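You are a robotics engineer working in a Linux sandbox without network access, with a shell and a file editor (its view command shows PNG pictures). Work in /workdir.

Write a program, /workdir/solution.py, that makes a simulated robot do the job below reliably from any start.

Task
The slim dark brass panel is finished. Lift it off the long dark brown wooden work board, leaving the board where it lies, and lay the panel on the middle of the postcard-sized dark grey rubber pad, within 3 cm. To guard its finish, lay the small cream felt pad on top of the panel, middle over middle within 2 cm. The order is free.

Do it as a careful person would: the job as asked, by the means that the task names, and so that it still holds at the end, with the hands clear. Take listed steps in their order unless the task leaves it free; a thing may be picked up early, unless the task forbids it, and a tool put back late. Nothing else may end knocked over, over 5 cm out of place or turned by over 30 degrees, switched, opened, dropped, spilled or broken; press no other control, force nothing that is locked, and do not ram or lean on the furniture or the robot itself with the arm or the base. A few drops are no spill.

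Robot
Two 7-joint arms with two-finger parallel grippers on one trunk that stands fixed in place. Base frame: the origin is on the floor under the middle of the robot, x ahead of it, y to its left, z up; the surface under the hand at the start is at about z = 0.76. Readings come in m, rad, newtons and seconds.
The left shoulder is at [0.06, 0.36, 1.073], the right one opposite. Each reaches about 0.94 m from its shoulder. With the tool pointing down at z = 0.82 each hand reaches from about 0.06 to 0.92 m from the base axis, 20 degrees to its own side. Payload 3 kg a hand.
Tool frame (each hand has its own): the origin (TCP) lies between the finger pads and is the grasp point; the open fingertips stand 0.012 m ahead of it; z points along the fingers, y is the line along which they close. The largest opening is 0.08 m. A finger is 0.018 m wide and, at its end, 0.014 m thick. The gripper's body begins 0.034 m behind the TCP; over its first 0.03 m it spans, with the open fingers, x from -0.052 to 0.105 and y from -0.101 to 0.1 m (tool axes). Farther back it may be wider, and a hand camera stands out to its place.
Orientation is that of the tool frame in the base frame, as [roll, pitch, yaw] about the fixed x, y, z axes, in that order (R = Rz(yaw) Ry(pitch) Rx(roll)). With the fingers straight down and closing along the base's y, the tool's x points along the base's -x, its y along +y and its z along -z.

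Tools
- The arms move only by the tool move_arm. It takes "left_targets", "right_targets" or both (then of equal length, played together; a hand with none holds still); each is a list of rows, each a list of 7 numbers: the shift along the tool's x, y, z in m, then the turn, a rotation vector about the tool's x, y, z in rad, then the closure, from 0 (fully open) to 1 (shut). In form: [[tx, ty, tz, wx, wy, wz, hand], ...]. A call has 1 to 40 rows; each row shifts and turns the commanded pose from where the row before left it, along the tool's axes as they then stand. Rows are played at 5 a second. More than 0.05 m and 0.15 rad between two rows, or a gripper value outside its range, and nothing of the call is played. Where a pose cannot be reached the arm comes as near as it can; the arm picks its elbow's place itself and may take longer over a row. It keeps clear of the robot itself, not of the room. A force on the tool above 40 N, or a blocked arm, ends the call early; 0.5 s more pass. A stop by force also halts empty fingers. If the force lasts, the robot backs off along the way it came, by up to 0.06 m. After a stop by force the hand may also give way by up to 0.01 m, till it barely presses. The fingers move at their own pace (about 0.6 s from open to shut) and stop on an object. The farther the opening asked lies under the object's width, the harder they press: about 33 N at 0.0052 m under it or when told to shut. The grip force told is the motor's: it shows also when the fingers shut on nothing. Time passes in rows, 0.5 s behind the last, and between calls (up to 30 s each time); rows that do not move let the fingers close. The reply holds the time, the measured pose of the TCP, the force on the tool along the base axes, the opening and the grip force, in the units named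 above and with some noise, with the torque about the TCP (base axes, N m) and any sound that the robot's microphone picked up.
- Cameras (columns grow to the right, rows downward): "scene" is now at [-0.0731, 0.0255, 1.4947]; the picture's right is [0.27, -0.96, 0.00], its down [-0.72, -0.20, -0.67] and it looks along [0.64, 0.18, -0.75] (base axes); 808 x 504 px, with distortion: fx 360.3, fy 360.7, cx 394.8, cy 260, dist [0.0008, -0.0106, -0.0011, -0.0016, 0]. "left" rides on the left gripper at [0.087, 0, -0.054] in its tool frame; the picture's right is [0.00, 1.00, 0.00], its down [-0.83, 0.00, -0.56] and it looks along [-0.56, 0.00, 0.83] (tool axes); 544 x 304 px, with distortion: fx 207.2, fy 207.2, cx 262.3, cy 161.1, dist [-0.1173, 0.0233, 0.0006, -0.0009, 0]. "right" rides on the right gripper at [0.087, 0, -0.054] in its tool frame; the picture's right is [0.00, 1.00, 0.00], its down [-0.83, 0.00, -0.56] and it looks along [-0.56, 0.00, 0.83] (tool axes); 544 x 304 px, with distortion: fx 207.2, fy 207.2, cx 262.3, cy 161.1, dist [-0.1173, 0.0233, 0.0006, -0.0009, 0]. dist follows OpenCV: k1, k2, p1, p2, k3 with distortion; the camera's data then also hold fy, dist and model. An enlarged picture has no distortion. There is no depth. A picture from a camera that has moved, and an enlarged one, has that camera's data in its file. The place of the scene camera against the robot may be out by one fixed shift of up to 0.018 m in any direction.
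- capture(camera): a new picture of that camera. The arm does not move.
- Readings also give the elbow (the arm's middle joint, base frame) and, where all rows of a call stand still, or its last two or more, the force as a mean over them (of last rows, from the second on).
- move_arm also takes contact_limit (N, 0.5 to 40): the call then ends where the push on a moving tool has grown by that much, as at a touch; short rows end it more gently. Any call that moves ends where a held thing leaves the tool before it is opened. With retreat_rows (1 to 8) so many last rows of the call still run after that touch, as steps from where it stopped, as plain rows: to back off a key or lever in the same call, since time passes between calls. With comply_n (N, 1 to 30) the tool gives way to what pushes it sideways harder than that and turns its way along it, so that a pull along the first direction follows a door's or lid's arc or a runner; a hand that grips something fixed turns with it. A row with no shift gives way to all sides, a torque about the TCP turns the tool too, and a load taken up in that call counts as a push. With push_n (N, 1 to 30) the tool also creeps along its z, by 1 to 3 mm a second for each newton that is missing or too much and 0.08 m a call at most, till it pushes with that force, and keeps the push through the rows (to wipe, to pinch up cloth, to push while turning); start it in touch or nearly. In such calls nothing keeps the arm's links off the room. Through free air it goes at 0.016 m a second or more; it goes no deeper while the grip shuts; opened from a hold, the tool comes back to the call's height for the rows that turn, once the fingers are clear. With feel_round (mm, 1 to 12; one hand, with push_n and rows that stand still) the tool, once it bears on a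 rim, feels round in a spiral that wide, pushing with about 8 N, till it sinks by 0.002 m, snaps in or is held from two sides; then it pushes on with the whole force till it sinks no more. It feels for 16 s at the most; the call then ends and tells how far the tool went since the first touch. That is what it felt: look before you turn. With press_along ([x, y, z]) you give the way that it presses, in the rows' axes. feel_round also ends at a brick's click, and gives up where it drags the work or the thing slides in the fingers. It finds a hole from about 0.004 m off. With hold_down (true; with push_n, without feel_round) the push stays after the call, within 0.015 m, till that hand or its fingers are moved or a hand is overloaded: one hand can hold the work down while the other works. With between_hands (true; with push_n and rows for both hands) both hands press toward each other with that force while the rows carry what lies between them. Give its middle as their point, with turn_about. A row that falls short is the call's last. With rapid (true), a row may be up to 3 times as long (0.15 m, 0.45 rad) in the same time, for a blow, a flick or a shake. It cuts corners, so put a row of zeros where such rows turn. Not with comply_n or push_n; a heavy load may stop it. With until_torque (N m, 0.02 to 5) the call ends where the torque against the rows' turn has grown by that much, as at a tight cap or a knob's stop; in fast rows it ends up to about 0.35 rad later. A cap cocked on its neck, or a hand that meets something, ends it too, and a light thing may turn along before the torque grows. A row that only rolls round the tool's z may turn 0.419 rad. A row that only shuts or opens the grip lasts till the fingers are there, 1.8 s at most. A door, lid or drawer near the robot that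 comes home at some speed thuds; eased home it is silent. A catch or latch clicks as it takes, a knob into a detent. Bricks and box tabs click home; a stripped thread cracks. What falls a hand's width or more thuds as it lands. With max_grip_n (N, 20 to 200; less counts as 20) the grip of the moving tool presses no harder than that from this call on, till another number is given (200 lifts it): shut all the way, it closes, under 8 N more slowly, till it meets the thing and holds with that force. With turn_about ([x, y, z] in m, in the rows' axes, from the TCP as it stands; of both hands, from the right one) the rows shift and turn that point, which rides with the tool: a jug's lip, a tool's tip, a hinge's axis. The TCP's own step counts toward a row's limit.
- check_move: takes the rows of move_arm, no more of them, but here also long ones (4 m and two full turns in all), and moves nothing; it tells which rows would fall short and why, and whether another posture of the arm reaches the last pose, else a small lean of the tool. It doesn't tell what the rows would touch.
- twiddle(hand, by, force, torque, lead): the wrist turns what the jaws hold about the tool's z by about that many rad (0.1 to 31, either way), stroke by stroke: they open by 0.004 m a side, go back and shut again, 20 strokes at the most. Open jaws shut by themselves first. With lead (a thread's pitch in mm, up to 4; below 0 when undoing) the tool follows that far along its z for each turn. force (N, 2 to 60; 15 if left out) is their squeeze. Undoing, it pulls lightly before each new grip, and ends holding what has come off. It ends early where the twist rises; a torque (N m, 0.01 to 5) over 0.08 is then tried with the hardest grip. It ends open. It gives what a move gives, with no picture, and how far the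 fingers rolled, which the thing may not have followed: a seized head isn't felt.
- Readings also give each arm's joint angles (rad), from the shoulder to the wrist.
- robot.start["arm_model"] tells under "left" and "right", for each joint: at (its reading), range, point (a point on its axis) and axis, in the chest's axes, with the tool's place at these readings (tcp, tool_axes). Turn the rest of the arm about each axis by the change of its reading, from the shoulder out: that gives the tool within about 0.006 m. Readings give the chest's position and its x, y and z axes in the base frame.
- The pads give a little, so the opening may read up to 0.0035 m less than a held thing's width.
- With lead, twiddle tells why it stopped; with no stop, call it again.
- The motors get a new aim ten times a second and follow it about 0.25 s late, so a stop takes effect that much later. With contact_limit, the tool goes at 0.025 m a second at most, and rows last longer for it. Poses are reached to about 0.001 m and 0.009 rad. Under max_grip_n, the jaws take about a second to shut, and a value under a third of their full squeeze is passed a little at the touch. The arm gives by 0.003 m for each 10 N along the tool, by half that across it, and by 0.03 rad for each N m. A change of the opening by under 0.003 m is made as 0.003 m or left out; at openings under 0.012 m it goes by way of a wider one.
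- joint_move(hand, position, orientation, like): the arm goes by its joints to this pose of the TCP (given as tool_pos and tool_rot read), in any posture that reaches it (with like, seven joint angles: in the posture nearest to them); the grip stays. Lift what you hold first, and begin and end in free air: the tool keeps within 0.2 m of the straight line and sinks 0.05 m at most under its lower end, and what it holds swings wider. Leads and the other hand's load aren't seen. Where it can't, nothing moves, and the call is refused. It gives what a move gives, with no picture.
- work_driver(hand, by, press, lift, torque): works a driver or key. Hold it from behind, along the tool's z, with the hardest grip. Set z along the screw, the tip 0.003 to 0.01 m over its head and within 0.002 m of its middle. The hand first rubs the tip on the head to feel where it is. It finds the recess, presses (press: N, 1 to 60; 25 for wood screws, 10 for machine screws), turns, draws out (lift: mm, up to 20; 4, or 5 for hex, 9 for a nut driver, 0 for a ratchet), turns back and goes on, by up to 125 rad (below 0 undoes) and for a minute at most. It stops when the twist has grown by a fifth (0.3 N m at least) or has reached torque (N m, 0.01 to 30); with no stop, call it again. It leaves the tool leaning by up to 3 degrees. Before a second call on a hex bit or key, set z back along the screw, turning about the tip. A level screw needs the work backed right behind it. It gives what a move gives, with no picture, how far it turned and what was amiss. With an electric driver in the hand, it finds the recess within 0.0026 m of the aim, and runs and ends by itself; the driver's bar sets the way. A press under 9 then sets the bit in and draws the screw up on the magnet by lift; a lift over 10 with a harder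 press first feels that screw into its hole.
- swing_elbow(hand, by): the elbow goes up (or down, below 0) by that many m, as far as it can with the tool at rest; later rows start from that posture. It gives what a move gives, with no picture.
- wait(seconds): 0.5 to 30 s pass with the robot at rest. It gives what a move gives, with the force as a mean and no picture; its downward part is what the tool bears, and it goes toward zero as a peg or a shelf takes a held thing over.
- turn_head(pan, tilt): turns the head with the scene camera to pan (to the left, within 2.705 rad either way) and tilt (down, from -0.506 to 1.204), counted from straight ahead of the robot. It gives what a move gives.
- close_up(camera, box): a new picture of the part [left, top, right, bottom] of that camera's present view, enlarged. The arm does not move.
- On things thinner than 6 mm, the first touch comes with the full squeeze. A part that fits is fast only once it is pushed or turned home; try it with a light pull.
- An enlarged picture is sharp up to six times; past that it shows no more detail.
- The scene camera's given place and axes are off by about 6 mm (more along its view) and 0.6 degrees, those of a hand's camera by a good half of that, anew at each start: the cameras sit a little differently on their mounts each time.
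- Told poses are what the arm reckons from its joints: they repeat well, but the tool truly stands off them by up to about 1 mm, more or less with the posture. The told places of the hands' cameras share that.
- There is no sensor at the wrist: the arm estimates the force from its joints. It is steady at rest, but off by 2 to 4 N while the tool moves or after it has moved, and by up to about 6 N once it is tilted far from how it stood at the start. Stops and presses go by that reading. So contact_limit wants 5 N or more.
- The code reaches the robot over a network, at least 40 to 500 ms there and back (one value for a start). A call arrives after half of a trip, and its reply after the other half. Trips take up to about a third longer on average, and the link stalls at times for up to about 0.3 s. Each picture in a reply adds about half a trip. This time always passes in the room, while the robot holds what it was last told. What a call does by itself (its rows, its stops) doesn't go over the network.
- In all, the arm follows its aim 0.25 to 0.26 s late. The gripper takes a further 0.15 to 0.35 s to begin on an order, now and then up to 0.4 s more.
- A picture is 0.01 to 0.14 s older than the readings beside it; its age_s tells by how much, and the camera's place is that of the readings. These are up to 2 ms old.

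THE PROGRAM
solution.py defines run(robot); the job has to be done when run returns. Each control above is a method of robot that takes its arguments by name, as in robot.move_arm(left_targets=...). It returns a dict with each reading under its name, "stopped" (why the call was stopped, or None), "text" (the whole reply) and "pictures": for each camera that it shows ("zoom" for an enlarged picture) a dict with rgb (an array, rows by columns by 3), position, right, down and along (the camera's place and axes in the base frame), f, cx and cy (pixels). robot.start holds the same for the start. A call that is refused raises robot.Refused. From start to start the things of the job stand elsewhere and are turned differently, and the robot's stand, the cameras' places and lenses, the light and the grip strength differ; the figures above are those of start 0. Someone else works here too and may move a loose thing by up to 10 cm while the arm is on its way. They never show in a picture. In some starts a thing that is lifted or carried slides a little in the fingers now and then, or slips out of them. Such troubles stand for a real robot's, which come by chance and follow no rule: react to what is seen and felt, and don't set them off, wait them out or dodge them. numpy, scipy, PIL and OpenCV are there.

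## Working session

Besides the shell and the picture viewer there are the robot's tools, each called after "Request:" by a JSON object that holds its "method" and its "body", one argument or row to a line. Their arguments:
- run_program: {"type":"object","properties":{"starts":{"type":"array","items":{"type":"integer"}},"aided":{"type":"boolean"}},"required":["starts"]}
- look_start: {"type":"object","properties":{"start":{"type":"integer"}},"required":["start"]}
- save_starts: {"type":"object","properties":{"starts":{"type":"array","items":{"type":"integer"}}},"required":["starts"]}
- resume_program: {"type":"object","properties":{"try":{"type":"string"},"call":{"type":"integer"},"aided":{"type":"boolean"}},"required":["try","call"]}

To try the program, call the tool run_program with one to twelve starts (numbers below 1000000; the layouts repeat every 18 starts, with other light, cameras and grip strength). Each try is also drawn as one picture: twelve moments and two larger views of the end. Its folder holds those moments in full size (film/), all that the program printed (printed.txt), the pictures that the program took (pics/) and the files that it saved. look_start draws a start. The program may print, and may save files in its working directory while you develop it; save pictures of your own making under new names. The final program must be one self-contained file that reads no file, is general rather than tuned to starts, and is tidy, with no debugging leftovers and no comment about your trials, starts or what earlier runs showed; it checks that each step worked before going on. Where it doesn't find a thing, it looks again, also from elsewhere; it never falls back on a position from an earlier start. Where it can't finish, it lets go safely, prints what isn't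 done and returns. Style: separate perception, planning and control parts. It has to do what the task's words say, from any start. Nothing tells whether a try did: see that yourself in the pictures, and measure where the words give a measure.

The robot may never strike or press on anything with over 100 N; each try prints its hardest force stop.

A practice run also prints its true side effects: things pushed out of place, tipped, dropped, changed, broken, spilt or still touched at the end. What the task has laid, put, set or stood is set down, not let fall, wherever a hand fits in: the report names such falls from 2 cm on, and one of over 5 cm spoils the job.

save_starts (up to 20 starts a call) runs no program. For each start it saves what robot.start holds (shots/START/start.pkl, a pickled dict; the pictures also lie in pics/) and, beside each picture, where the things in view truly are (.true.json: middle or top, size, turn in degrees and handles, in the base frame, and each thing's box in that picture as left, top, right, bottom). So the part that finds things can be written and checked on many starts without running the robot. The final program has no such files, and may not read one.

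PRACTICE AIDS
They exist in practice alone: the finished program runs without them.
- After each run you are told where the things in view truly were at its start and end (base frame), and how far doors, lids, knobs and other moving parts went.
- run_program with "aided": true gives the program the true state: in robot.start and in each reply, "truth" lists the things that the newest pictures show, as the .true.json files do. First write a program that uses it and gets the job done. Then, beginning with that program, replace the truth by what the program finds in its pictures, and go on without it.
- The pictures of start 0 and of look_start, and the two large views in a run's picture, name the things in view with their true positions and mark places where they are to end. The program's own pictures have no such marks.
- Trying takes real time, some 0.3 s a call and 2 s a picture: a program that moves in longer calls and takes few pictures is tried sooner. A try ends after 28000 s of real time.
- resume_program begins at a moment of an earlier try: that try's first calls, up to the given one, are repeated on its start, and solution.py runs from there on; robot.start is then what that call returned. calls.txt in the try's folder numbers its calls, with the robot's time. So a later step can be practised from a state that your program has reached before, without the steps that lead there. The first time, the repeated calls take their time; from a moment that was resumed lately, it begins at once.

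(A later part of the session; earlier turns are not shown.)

View /workdir/my/s4001.png

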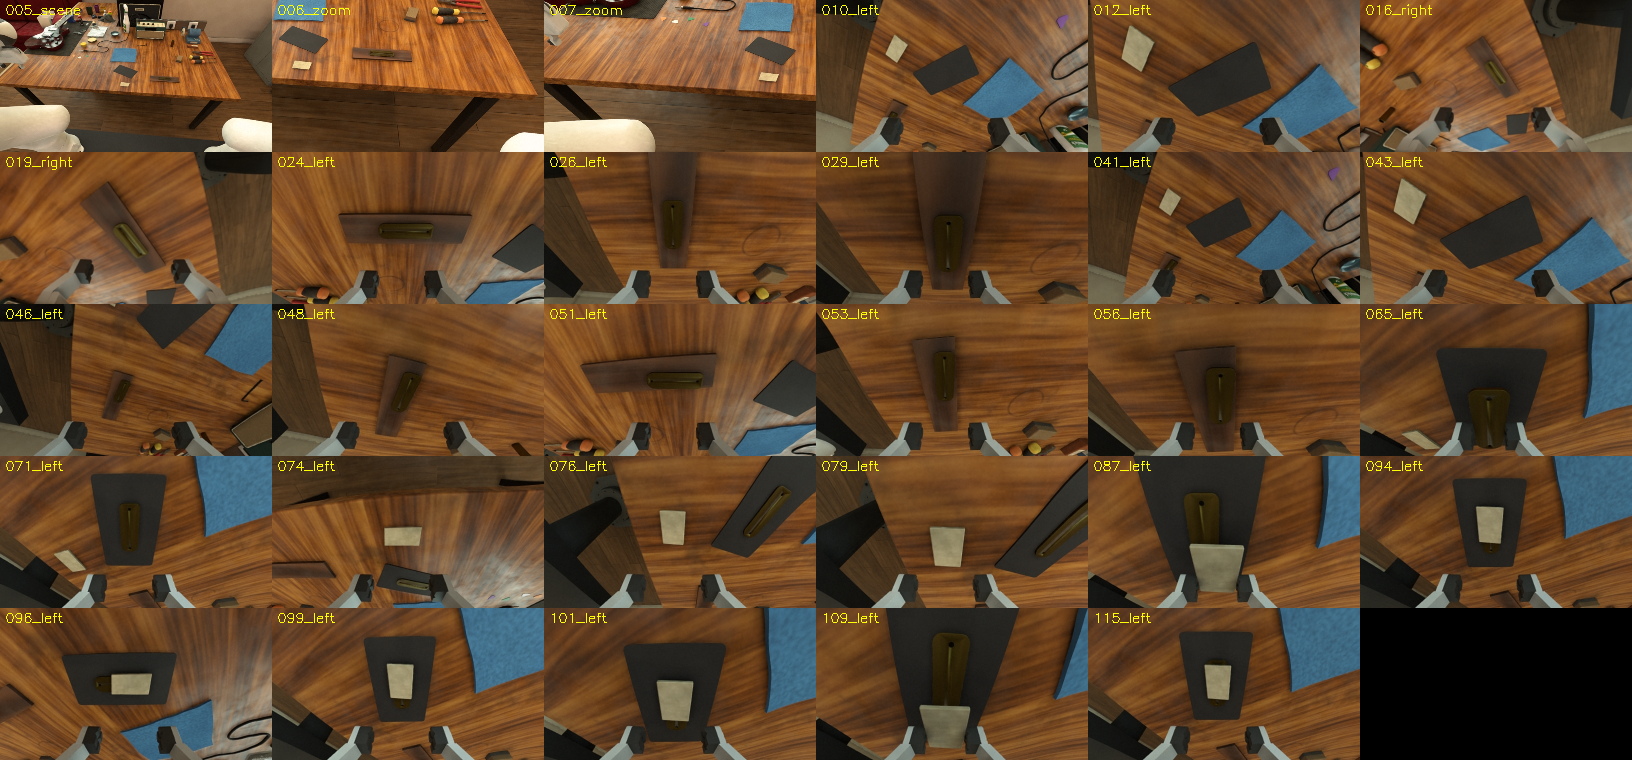

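Request:
{"method": "run_program", "body": {
  "starts": [180001,270003,360004,450006,540007,630009,720011,810012,900013,990014,198016,288017]
}}

```text
start 180001: the program ran to its end; ended at 165 s after 103 calls; force stops 0; side effects: none; picture: runs/018_start180001/film.png
truly, at the start (base frame, m): brass control plate middle [0.48, 0.034, 0.768], turned -90.0 degrees; parts pad middle [0.412, 0.276, 0.761], turned -54.0 degrees; felt pad middle [0.596, 0.134, 0.762], turned -90.0 degrees; rosewood blank middle [0.48, 0.034, 0.763], turned -90.0 degrees; sanding block middle [0.72, -0.096, 0.773], turned -20.0 degrees; guitar pick middle [0.681, 0.358, 0.761], turned 60.0 degrees; buffing cloth middle [0.753, 0.128, 0.763], its own corners [[0.646, 0.224, 0.763], [0.654, 0.028, 0.763], [0.853, 0.035, 0.763], [0.845, 0.232, 0.763]], 100% lying open; guitar pick middle [0.683, 0.484, 0.761], turned -40.0 degrees; guitar pick middle [0.709, 0.428, 0.761], turned 10.0 degrees; hex key middle [0.93, -0.01, 0.762], turned -80.0 degrees; guitar jack plug middle [0.78, 0.478, 0.767], turned 177.0 degrees
truly, at the end (base frame, m): brass control plate middle [0.416, 0.27, 0.764], turned -54.0 degrees; parts pad middle [0.412, 0.276, 0.761], turned -54.0 degrees; felt pad middle [0.419, 0.269, 0.767], turned -50.0 degrees; rosewood blank middle [0.48, 0.034, 0.763], turned -89.0 degrees; guitar pick middle [0.681, 0.358, 0.761], turned 60.0 degrees; guitar pick middle [0.709, 0.428, 0.761], turned 10.0 degrees; guitar pick middle [0.683, 0.484, 0.761], turned -40.0 degrees; buffing cloth middle [0.753, 0.128, 0.763], its own corners [[0.646, 0.224, 0.763], [0.654, 0.028, 0.763], [0.853, 0.035, 0.763], [0.845, 0.232, 0.763]], 100% lying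 open; guitar pick middle [0.698, 0.541, 0.761], turned -90.0 degrees
Looking again: the thing has slipped out of the fingers.
Looking again: the thing has slipped out of the fingers.
Looking again: the fingers did not get the brass panel.
Done: the panel lies on the middle of the rubber pad.
Done: the felt pad lies on the middle of the panel.

start 270003: the program ran to its end; ended at 100 s after 53 calls; force stops 0; side effects: none; picture: runs/018_start270003/film.png
truly, at the start (base frame, m): brass control plate middle [0.678, -0.1, 0.768], turned -90.0 degrees; parts pad middle [0.58, 0.375, 0.761], turned -77.0 degrees; felt pad middle [0.66, 0.056, 0.762], turned -90.0 degrees; rosewood blank middle [0.678, -0.1, 0.763], turned -90.0 degrees; guitar pick middle [0.781, 0.408, 0.761], turned 60.0 degrees; buffing cloth middle [0.853, 0.178, 0.763], its own corners [[0.746, 0.274, 0.763], [0.754, 0.077, 0.763], [0.953, 0.085, 0.763], [0.945, 0.282, 0.763]], 100% lying open; guitar pick middle [0.81, 0.478, 0.761], turned 10.0 degrees; guitar pick middle [0.783, 0.534, 0.761], turned -40.0 degrees
truly, at the end (base frame, m): brass control plate middle [0.581, 0.372, 0.764], turned -77.0 degrees; parts pad middle [0.58, 0.375, 0.761], turned -77.0 degrees; felt pad middle [0.584, 0.372, 0.767], turned -73.0 degrees; guitar pick middle [0.781, 0.408, 0.761], turned 60.0 degrees; guitar pick middle [0.81, 0.478, 0.761], turned 10.0 degrees; guitar pick middle [0.783, 0.534, 0.761], turned -40.0 degrees; guitar pick middle [0.798, 0.591, 0.761], turned -90.0 degrees; guitar jack plug middle [0.88, 0.528, 0.767], turned 177.0 degrees; buffing cloth middle [0.853, 0.178, 0.763], its own corners [[0.746, 0.274, 0.763], [0.754, 0.077, 0.763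], [0.953, 0.085, 0.763], [0.945, 0.282, 0.763]], 100% lying open
Done: the panel lies on the middle of the rubber pad.
Done: the felt pad lies on the middle of the panel.

start 360004: the program ran to its end; ended at 89 s after 51 calls; force stops 0; side effects: none; picture: runs/018_start360004/film.png
truly, at the start (base frame, m): brass control plate middle [0.626, -0.1, 0.768], turned -90.0 degrees; parts pad middle [0.643, 0.22, 0.761], turned 148.0 degrees; felt pad middle [0.513, 0.006, 0.762], turned -90.0 degrees; rosewood blank middle [0.626, -0.1, 0.763], turned -90.0 degrees; sanding block middle [0.866, -0.23, 0.773], turned -20.0 degrees; guitar pick middle [0.781, 0.408, 0.761], turned 60.0 degrees; cross screwdriver middle [0.8, -0.46, 0.775], turned -82.0 degrees; buffing cloth middle [0.853, 0.178, 0.763], its own corners [[0.746, 0.275, 0.763], [0.754, 0.078, 0.763], [0.953, 0.085, 0.763], [0.945, 0.282, 0.763]], 100% lying open
truly, at the end (base frame, m): brass control plate middle [0.647, 0.218, 0.764], turned -32.0 degrees; parts pad middle [0.643, 0.22, 0.761], turned 148.0 degrees; felt pad middle [0.65, 0.218, 0.767], turned -27.0 degrees; buffing cloth middle [0.853, 0.178, 0.763], its own corners [[0.746, 0.275, 0.763], [0.754, 0.078, 0.763], [0.953, 0.085, 0.763], [0.945, 0.282, 0.763]], 100% lying open; guitar pick middle [0.781, 0.408, 0.761], turned 60.0 degrees; guitar pick middle [0.809, 0.478, 0.761], turned 10.0 degrees; rosewood blank middle [0.626, -0.1, 0.763], turned -90.0 degrees; guitar pick middle [0.783, 0.534, 0.761], turned -40.0 degrees; guitar jack plug middle [0.88, 0.528, 0.767], turned 177.0 degrees; guitar lead middle [1.046, 0.286, 0.812]; guitar pick middle [0.798, 0.591, 0.761], turned -90.0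 degrees
Done: the panel lies on the middle of the rubber pad.
Done: the felt pad lies on the middle of the panel.

start 450006: the program ran to its end; ended at 90 s after 51 calls; force stops 0; side effects: none; picture: runs/018_start450006/film.png
truly, at the start (base frame, m): brass control plate middle [0.468, -0.1, 0.768], turned -90.0 degrees; parts pad middle [0.587, 0.124, 0.761], turned -81.0 degrees; felt pad middle [0.628, -0.055, 0.762], turned -90.0 degrees; sanding block middle [0.708, -0.23, 0.773], turned -20.0 degrees; guitar pick middle [0.731, 0.408, 0.761], turned 60.0 degrees; buffing cloth middle [0.803, 0.178, 0.763], its own corners [[0.696, 0.275, 0.763], [0.704, 0.078, 0.763], [0.903, 0.085, 0.763], [0.895, 0.282, 0.763]], 100% lying open; cross screwdriver middle [0.75, -0.46, 0.775], turned -82.0 degrees; flat screwdriver middle [0.805, -0.46, 0.775], turned -86.0 degrees; guitar pick middle [0.759, 0.478, 0.761], turned 10.0 degrees; rosewood blank middle [0.468, -0.1, 0.763], turned -90.0 degrees; guitar pick middle [0.733, 0.534, 0.761], turned -40.0 degrees; guitar jack plug middle [0.83, 0.528, 0.767], turned 177.0 degrees; guitar lead middle [0.996, 0.286, 0.812]; pliers middle [0.888, -0.48, 0.768], turned 85.0 degrees; brass slide middle [0.98, -0.23, 0.79], turned -90.0 degrees; guitar pick middle [0.748, 0.591, 0.761], turned -90.0 degrees
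truly, at the end (base frame, m): brass control plate middle [0.588, 0.12, 0.764], turned -81.0 degrees; parts pad middle [0.587, 0.124, 0.761], turned -81.0 degrees; felt pad middle [0.59, 0.117, 0.767], turned -77.0 degrees; buffing cloth middle [0.803, 0.178, 0.763], its own corners [[0.696, 0.275, 0.763], [0.704, 0.078, 0.763], [0.903, 0.085, 0.763], [0.895, 0.282, 0.763]], 100% lying open; rosewood blank middle [0.467, -0.1, 0.763], turned -90.0 degrees; guitar pick middle [0.731, 0.408, 0.761], turned 60.0 degrees; sanding block middle [0.708, -0.23, 0.773], turned -20.0 degrees; hex key middle [0.98, 0.04, 0.762], turned -80.0 degrees; guitar pick middle [0.759, 0.478, 0.761], turned 10.0 degrees
Done: the panel lies on the middle of the rubber pad.
Done: the felt pad lies on the middle of the panel.

start 540007: the program ran to its end; ended at 166 s after 94 calls; force stops 0; side effects: none; picture: runs/018_start540007/film.png
truly, at the start (base frame, m): brass control plate middle [0.48, -0.118, 0.768], turned -90.0 degrees; parts pad middle [0.387, 0.327, 0.761], turned -80.0 degrees; felt pad middle [0.367, -0.06, 0.762], turned -90.0 degrees; rosewood blank middle [0.48, -0.118, 0.763], turned -90.0 degrees; guitar pick middle [0.681, 0.358, 0.761], turned 60.0 degrees; buffing cloth middle [0.753, 0.128, 0.763], its own corners [[0.646, 0.225, 0.763], [0.654, 0.028, 0.763], [0.853, 0.035, 0.763], [0.845, 0.232, 0.763]], 100% lying open; sanding block middle [0.72, -0.248, 0.773], turned -20.0 degrees; guitar pick middle [0.709, 0.428, 0.761], turned 10.0 degrees; guitar pick middle [0.683, 0.484, 0.761], turned -40.0 degrees
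truly, at the end (base frame, m): brass control plate middle [0.387, 0.324, 0.764], turned -77.0 degrees; parts pad middle [0.388, 0.327, 0.761], turned -80.0 degrees; felt pad middle [0.387, 0.329, 0.767], turned -74.0 degrees; guitar pick middle [0.681, 0.358, 0.761], turned 60.0 degrees; guitar pick middle [0.709, 0.428, 0.761], turned 10.0 degrees; guitar pick middle [0.683, 0.484, 0.761], turned -40.0 degrees; guitar pick middle [0.698, 0.541, 0.761], turned -90.0 degrees
Looking again: the thing has slipped out of the fingers.
Looking again: the thing has slipped out of the fingers.
Done: the panel lies on the middle of the rubber pad.
Done: the felt pad lies on the middle of the panel.

start 630009: the program ran to its end; ended at 101 s after 52 calls; force stops 0; side effects: none; picture: runs/018_start630009/film.png
truly, at the start (base frame, m): brass control plate middle [0.536, -0.2, 0.768], turned -90.0 degrees; parts pad middle [0.553, 0.125, 0.761], turned 73.0 degrees; felt pad middle [0.462, -0.251, 0.762], turned -90.0 degrees; rosewood blank middle [0.536, -0.2, 0.763], turned -90.0 degrees; buffing cloth middle [0.853, 0.078, 0.763], its own corners [[0.746, 0.174, 0.763], [0.754, -0.023, 0.763], [0.953, -0.015, 0.763], [0.945, 0.182, 0.763]], 100% lying open; sanding block middle [0.776, -0.33, 0.773], turned -20.0 degrees; guitar pick middle [0.781, 0.308, 0.761], turned 60.0 degrees; cross screwdriver middle [0.8, -0.56, 0.775], turned -82.0 degrees; flat screwdriver middle [0.855, -0.56, 0.775], turned -86.0 degrees; guitar pick middle [0.809, 0.378, 0.761], turned 10.0 degrees
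truly, at the end (base frame, m): brass control plate middle [0.552, 0.122, 0.764], turned -107.0 degrees; parts pad middle [0.553, 0.125, 0.761], turned 73.0 degrees; felt pad middle [0.551, 0.12, 0.767], turned -103.0 degrees; guitar pick middle [0.781, 0.308, 0.761], turned 60.0 degrees; buffing cloth middle [0.853, 0.078, 0.763], its own corners [[0.746, 0.174, 0.763], [0.754, -0.023, 0.763], [0.953, -0.015, 0.763], [0.945, 0.182, 0.763]], 100% lying open; rosewood blank middle [0.535, -0.2, 0.763], turned -90.0 degrees; guitar pick middle [0.809, 0.378, 0.761], turned 10.0 degrees; guitar pick middle [0.783, 0.434, 0.761], turned -40.0 degrees
Done: the panel lies on the middle of the rubber pad.
Done: the felt pad lies on the middle of the panel.

start 720011: the program ran to its end; ended at 133 s after 73 calls; force stops 0; side effects: none; picture: runs/018_start720011/film.png
truly, at the start (base frame, m): brass control plate middle [0.587, -0.1, 0.768], turned -90.0 degrees; parts pad middle [0.484, 0.124, 0.761], turned -132.0 degrees; felt pad middle [0.594, 0.106, 0.762], turned -90.0 degrees; rosewood blank middle [0.587, -0.1, 0.763], turned -90.0 degrees; cross screwdriver middle [0.75, -0.46, 0.775], turned -82.0 degrees; sanding block middle [0.827, -0.23, 0.773], turned -20.0 degrees; buffing cloth middle [0.803, 0.178, 0.763], its own corners [[0.696, 0.274, 0.763], [0.704, 0.077, 0.763], [0.903, 0.085, 0.763], [0.895, 0.282, 0.763]], 100% lying open; flat screwdriver middle [0.805, -0.46, 0.775], turned -86.0 degrees; guitar pick middle [0.731, 0.408, 0.761], turned 60.0 degrees
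truly, at the end (base frame, m): brass control plate middle [0.481, 0.12, 0.764], turned -133.0 degrees; parts pad middle [0.484, 0.124, 0.761], turned -132.0 degrees; felt pad middle [0.484, 0.12, 0.767], turned -129.0 degrees; rosewood blank middle [0.586, -0.1, 0.763], turned -90.0 degrees; buffing cloth middle [0.803, 0.178, 0.763], its own corners [[0.696, 0.274, 0.763], [0.704, 0.077, 0.763], [0.903, 0.085, 0.763], [0.895, 0.282, 0.763]], 100% lying open; guitar pick middle [0.731, 0.408, 0.761], turned 60.0 degrees
Looking again: the thing has slipped out of the fingers.
Done: the panel lies on the middle of the rubber pad.
Done: the felt pad lies on the middle of the panel.

start 810012: the program ran to its end; ended at 113 s after 53 calls; force stops 0; side effects: none; picture: runs/018_start810012/film.png
truly, at the start (base frame, m): brass control plate middle [0.48, -0.246, 0.768], turned -90.0 degrees; parts pad middle [0.423, 0.128, 0.761], turned 38.0 degrees; felt pad middle [0.545, -0.025, 0.762], turned -90.0 degrees; sanding block middle [0.72, -0.376, 0.773], turned -20.0 degrees; rosewood blank middle [0.48, -0.246, 0.763], turned -90.0 degrees; cross screwdriver middle [0.7, -0.56, 0.775], turned -82.0 degrees; flat screwdriver middle [0.755, -0.56, 0.775], turned -86.0 degrees; buffing cloth middle [0.753, 0.078, 0.763], its own corners [[0.646, 0.174, 0.763], [0.654, -0.022, 0.763], [0.853, -0.015, 0.763], [0.845, 0.182, 0.763]], 100% lying open; guitar pick middle [0.681, 0.308, 0.761], turned 60.0 degrees; brass slide middle [0.93, -0.33, 0.79], turned -90.0 degrees; guitar pick middle [0.709, 0.378, 0.761], turned 10.0 degrees; pliers middle [0.838, -0.58, 0.768], turned 85.0 degrees; guitar pick middle [0.683, 0.434, 0.761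], turned -40.0 degrees; buffing compound bar middle [0.925, -0.51, 0.771], turned -96.0 degrees; guitar jack plug middle [0.78, 0.428, 0.767], turned 177.0 degrees
truly, at the end (base frame, m): brass control plate middle [0.426, 0.135, 0.764], turned -141.0 degrees; parts pad middle [0.421, 0.13, 0.761], turned 37.0 degrees; felt pad middle [0.427, 0.134, 0.767], turned -136.0 degrees; guitar pick middle [0.681, 0.308, 0.761], turned 60.0 degrees; buffing cloth middle [0.753, 0.078, 0.763], its own corners [[0.646, 0.174, 0.763], [0.654, -0.022, 0.763], [0.853, -0.015, 0.763], [0.845, 0.182, 0.763]], 100% lying open; guitar pick middle [0.709, 0.378, 0.761], turned 10.0 degrees; rosewood blank middle [0.479, -0.246, 0.763], turned -90.0 degrees; guitar pick middle [0.683, 0.434, 0.761], turned -40.0 degrees; cross screwdriver middle [0.7, -0.56, 0.775], turned -82.0 degrees
Done: the panel lies on the middle of the rubber pad.
Done: the felt pad lies on the middle of the panel.

start 900013: the program ran to its end; ended at 145 s after 90 calls; force stops 0; side effects: none; picture: runs/018_start900013/film.png
truly, at the start (base frame, m): brass control plate middle [0.43, -0.15, 0.768], turned -90.0 degrees; parts pad middle [0.387, 0.269, 0.761], turned -84.0 degrees; felt pad middle [0.571, -0.252, 0.762], turned -90.0 degrees; buffing cloth middle [0.753, 0.128, 0.763], its own corners [[0.646, 0.224, 0.763], [0.654, 0.028, 0.763], [0.853, 0.035, 0.763], [0.845, 0.232, 0.763]], 100% lying open; guitar pick middle [0.681, 0.358, 0.761], turned 60.0 degrees; sanding block middle [0.67, -0.28, 0.773], turned -20.0 degrees; rosewood blank middle [0.43, -0.15, 0.763], turned -90.0 degrees; guitar lead middle [0.946, 0.236, 0.812]; guitar pick middle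 [0.709, 0.428, 0.761], turned 10.0 degrees; hex key middle [0.93, -0.01, 0.762], turned -80.0 degrees; cross screwdriver middle [0.7, -0.51, 0.775], turned -82.0 degrees; guitar pick middle [0.683, 0.484, 0.761], turned -40.0 degrees; guitar jack plug middle [0.78, 0.478, 0.767], turned 177.0 degrees; flat screwdriver middle [0.755, -0.51, 0.775], turned -86.0 degrees
truly, at the end (base frame, m): brass control plate middle [0.383, 0.266, 0.764], turned -82.0 degrees; parts pad middle [0.387, 0.269, 0.761], turned -84.0 degrees; felt pad middle [0.385, 0.268, 0.767], turned -78.0 degrees; guitar pick middle [0.681, 0.358, 0.761], turned 60.0 degrees; guitar pick middle [0.709, 0.428, 0.761], turned 10.0 degrees; guitar pick middle [0.683, 0.484, 0.761], turned -40.0 degrees; buffing cloth middle [0.753, 0.128, 0.763], its own corners [[0.646, 0.224, 0.763], [0.654, 0.028, 0.763], [0.853, 0.035, 0.763], [0.845, 0.232, 0.763]], 100% lying open
Looking again: the thing has slipped out of the fingers.
Looking again: the thing has slipped out of the fingers.
Done: the panel lies on the middle of the rubber pad.
Done: the felt pad lies on the middle of the panel.

start 990014: the program ran to its end; ended at 133 s after 71 calls; force stops 0; side effects: none; picture: runs/018_start990014/film.png
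truly, at the start (base frame, m): brass control plate middle [0.478, -0.15, 0.768], turned -90.0 degrees; parts pad middle [0.535, 0.059, 0.761], turned -174.0 degrees; felt pad middle [0.644, 0.008, 0.762], turned -90.0 degrees; sanding block middle [0.718, -0.28, 0.773], turned -20.0 degrees; rosewood blank middle [0.478, -0.15, 0.763], turned -90.0 degrees; buffing cloth middle [0.803, 0.128, 0.763], its own corners [[0.696, 0.225, 0.763], [0.704, 0.028, 0.763], [0.903, 0.035, 0.763], [0.895, 0.232, 0.763]], 100% lying open; cross screwdriver middle [0.75, -0.51, 0.775], turned -82.0 degrees; guitar pick middle [0.731, 0.358, 0.761], turned 60.0 degrees; flat screwdriver middle [0.805, -0.51, 0.775], turned -86.0 degrees; guitar pick middle [0.759, 0.428, 0.761], turned 10.0 degrees
truly, at the end (base frame, m): brass control plate middle [0.534, 0.058, 0.764], turned -174.0 degrees; parts pad middle [0.535, 0.058, 0.761], turned -174.0 degrees; felt pad middle [0.536, 0.061, 0.767], turned -169.0 degrees; rosewood blank middle [0.477, -0.15, 0.763], turned -90.0 degrees; buffing cloth middle [0.803, 0.128, 0.763], its own corners [[0.696, 0.225, 0.763], [0.704, 0.028, 0.763], [0.903, 0.035, 0.763], [0.895, 0.232, 0.763]], 100% lying open; guitar pick middle [0.731, 0.358, 0.761], turned 60.0 degrees; sanding block middle [0.718, -0.28, 0.773], turned -20.0 degrees
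Looking again: the thing has slipped out of the fingers.
Done: the panel lies on the middle of the rubber pad.
Done: the felt pad lies on the middle of the panel.

start 198016: the program ran to its end; ended at 124 s after 74 calls; force stops 0; side effects: none; picture: runs/018_start198016/film.png
truly, at the start (base frame, m): brass control plate middle [0.53, -0.09, 0.768], turned -90.0 degrees; parts pad middle [0.467, 0.161, 0.761], turned 59.0 degrees; felt pad middle [0.636, -0.072, 0.762], turned -90.0 degrees; sanding block middle [0.77, -0.22, 0.773], turned -20.0 degrees; rosewood blank middle [0.53, -0.09, 0.763], turned -90.0 degrees; guitar pick middle [0.731, 0.358, 0.761], turned 60.0 degrees; cross screwdriver middle [0.75, -0.51, 0.775], turned -82.0 degrees; buffing cloth middle [0.803, 0.128, 0.763], its own corners [[0.696, 0.224, 0.763], [0.704, 0.027, 0.763], [0.903, 0.035, 0.763], [0.895, 0.232, 0.763]], 100% lying open; flat screwdriver middle [0.805, -0.51, 0.775], turned -86.0 degrees; guitar pick middle [0.759, 0.428, 0.761], turned 10.0 degrees; guitar pick middle [0.733, 0.484, 0.761], turned -40.0 degrees; brass slide middle [0.98, -0.28, 0.79], turned -90.0 degrees; guitar jack plug middle [0.83, 0.478, 0.767], turned 177.0 degrees; guitar pick middle [0.748, 0.541, 0.761], turned -90.0 degrees; pliers middle [0.888, -0.53, 0.768], turned 85.0 degrees; buffing compound bar middle [0.975, -0.46, 0.771], turned -96.0 degrees
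truly, at the end (base frame, m): brass control plate middle [0.464, 0.156, 0.764], turned -121.0 degrees; parts pad middle [0.467, 0.161, 0.761], turned 59.0 degrees; felt pad middle [0.465, 0.152, 0.767], turned -117.0 degrees; rosewood blank middle [0.529, -0.09, 0.763], turned -90.0 degrees; guitar pick middle [0.731, 0.358, 0.761], turned 60.0 degrees; buffing cloth middle [0.803, 0.128, 0.763], its own corners [[0.696, 0.224, 0.763], [0.704, 0.027, 0.763], [0.903, 0.035, 0.763], [0.895, 0.232, 0.763]], 100% lying open
Looking again: the thing has slipped out of the fingers.
Done: the panel lies on the middle of the rubber pad.
Done: the felt pad lies on the middle of the panel.

start 288017: the program ran to its end; ended at 105 s after 51 calls; force stops 0; side effects: none; picture: runs/018_start288017/film.png
truly, at the start (base frame, m): brass control plate middle [0.538, -0.15, 0.768], turned -90.0 degrees; parts pad middle [0.518, 0.215, 0.761], turned 51.0 degrees; felt pad middle [0.614, -0.08, 0.762], turned -90.0 degrees; rosewood blank middle [0.538, -0.15, 0.763], turned -90.0 degrees; buffing cloth middle [0.753, 0.128, 0.763], its own corners [[0.646, 0.224, 0.763], [0.654, 0.028, 0.763], [0.853, 0.035, 0.763], [0.845, 0.232, 0.763]], 100% lying open; guitar pick middle [0.681, 0.358, 0.761], turned 60.0 degrees; sanding block middle [0.778, -0.28, 0.773], turned -20.0 degrees; guitar pick middle [0.709, 0.428, 0.761], turned 10.0 degrees; guitar pick middle [0.683, 0.484, 0.761], turned -40.0 degrees; cross screwdriver middle [0.7, -0.51, 0.775], turned -82.0 degrees; guitar lead middle [0.946, 0.236, 0.812]
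truly, at the end (base frame, m): brass control plate middle [0.517, 0.213, 0.764], turned -130.0 degrees; parts pad middle [0.518, 0.215, 0.761], turned 51.0 degrees; felt pad middle [0.516, 0.211, 0.767], turned -126.0 degrees; guitar pick middle [0.681, 0.358, 0.761], turned 60.0 degrees; buffing cloth middle [0.753, 0.128, 0.763], its own corners [[0.646, 0.224, 0.763], [0.654, 0.028, 0.763], [0.853, 0.035, 0.763], [0.845, 0.232, 0.763]], 100% lying open; guitar pick middle [0.709, 0.428, 0.761], turned 10.0 degrees; guitar pick middle [0.683, 0.484, 0.761], turned -40.0 degrees; rosewood blank middle [0.538, -0.15, 0.763], turned -90.0 degrees; guitar jack plug middle [0.78, 0.478, 0.767], turned 177.0 degrees; guitar pick middle [0.698, 0.541, 0.761], turned -90.0 degrees
Done: the panel lies on the middle of the rubber pad.
Done: the felt pad lies on the middle of the panel.
```

```bash
cd /workdir; D="runs/015_* runs/016_* runs/017_* runs/018_*"; echo tries $(ls -d $D | wc -l); cat $(for d in $D; do echo $d/printed.txt; done) | sort | uniq -c; echo tries with slips $(grep -l slipped $(for d in $D; do echo $d/printed.txt; done) | wc -l); for d in $D; do cmp -s $d/solution.py solution.py || echo differs $d; done
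python3 - <<'E'
import numpy as np,glob,cv2,os
# panel, pad, felt (mm) at the end, as reported
R="""654 431 654 431 645 431;413 275 412 276 413 275;661 500 661 502 661 500;583 374 583 376 583 374;645 219 643 220 646 222;643 142 642 141 645 145;588 118 587 124 589 116;385 326 387 327 383 324;575 277 574 279 573 279;
555 126 553 125 557 132;605 147 608 151 603 146;486 124 484 124 485 123;419 122 423 128 414 118;387 272 387 269 387 274;538 61 535 59 539 62;514 176 509 173 517 179;466 161 467 161 462 155;520 217 518 215 522 217;
644 143 642 141 648 148;574 278 574 279 576 279;511 174 509 173 513 176;660 502 661 502 659 504;639 138 642 141 636 137;573 282 574 280 571 286;386 271 387 269 385 281;658 435 654 434 659 437;639 137 642 141 638 133;609 151 607 151 608 152;511 175 509 173 508 176;663 500 661 502 664 499;
416 270 412 276 419 269;581 372 580 375 584 372;647 218 643 220 650 218;588 120 587 124 590 117;387 324 388 327 387 329;552 122 553 125 551 120;481 120 484 124 484 120;426 135 421 130 427 134;383 266 387 269 385 268;534 58 535 58 536 61;464 156 467 161 465 152;517 213 518 215 516 211"""
a=np.array([r.split() for r in R.split(';')],float)
print(len(a),'panel-pad max',np.hypot(*(a[:,:2]-a[:,2:4]).T).max(),'felt-panel max',np.hypot(*(a[:,:2]-a[:,4:]).T).max())
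tiles=[]
for p in sorted(glob.glob('runs/018_start180001/pics/*.png'))[6:]:
    im=cv2.resize(cv2.imread(p),(272,152))
    cv2.putText(im,os.path.basename(p)[:-4],(5,14),cv2.FONT_HERSHEY_SIMPLEX,0.45,(0,255,255),1)
    tiles.append(im)
while len(tiles)%6: tiles.append(np.zeros_like(tiles[0]))
cv2.imwrite('my/s180001.png',np.vstack([np.hstack(tiles[i:i+6]) for i in range(0,len(tiles),6)]))
E
```

```text
tries 42
     42 Done: the felt pad lies on the middle of the panel.
     42 Done: the panel lies on the middle of the rubber pad.
      1 Looking again: the brass panel is not where it should be.
      1 Looking again: the fingers did not get the brass panel.
     33 Looking again: the thing has slipped out of the fingers.
tries with slips 20
42 panel-pad max 7.211102550927978 felt-panel max 10.04987562112089
```

View /workdir/my/s180001.png

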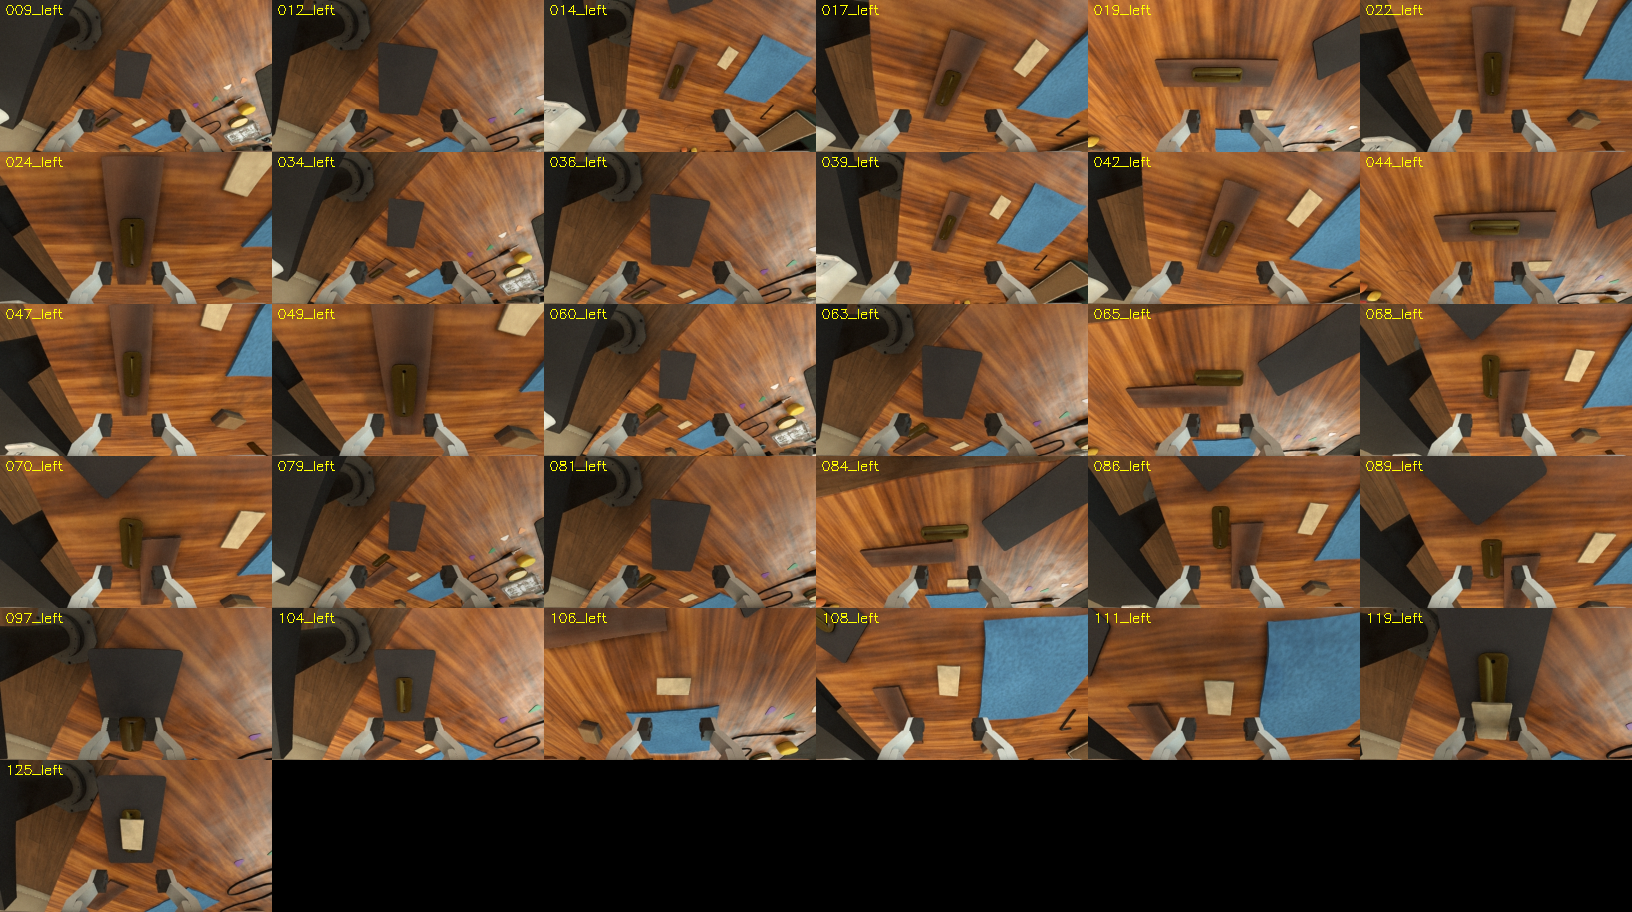

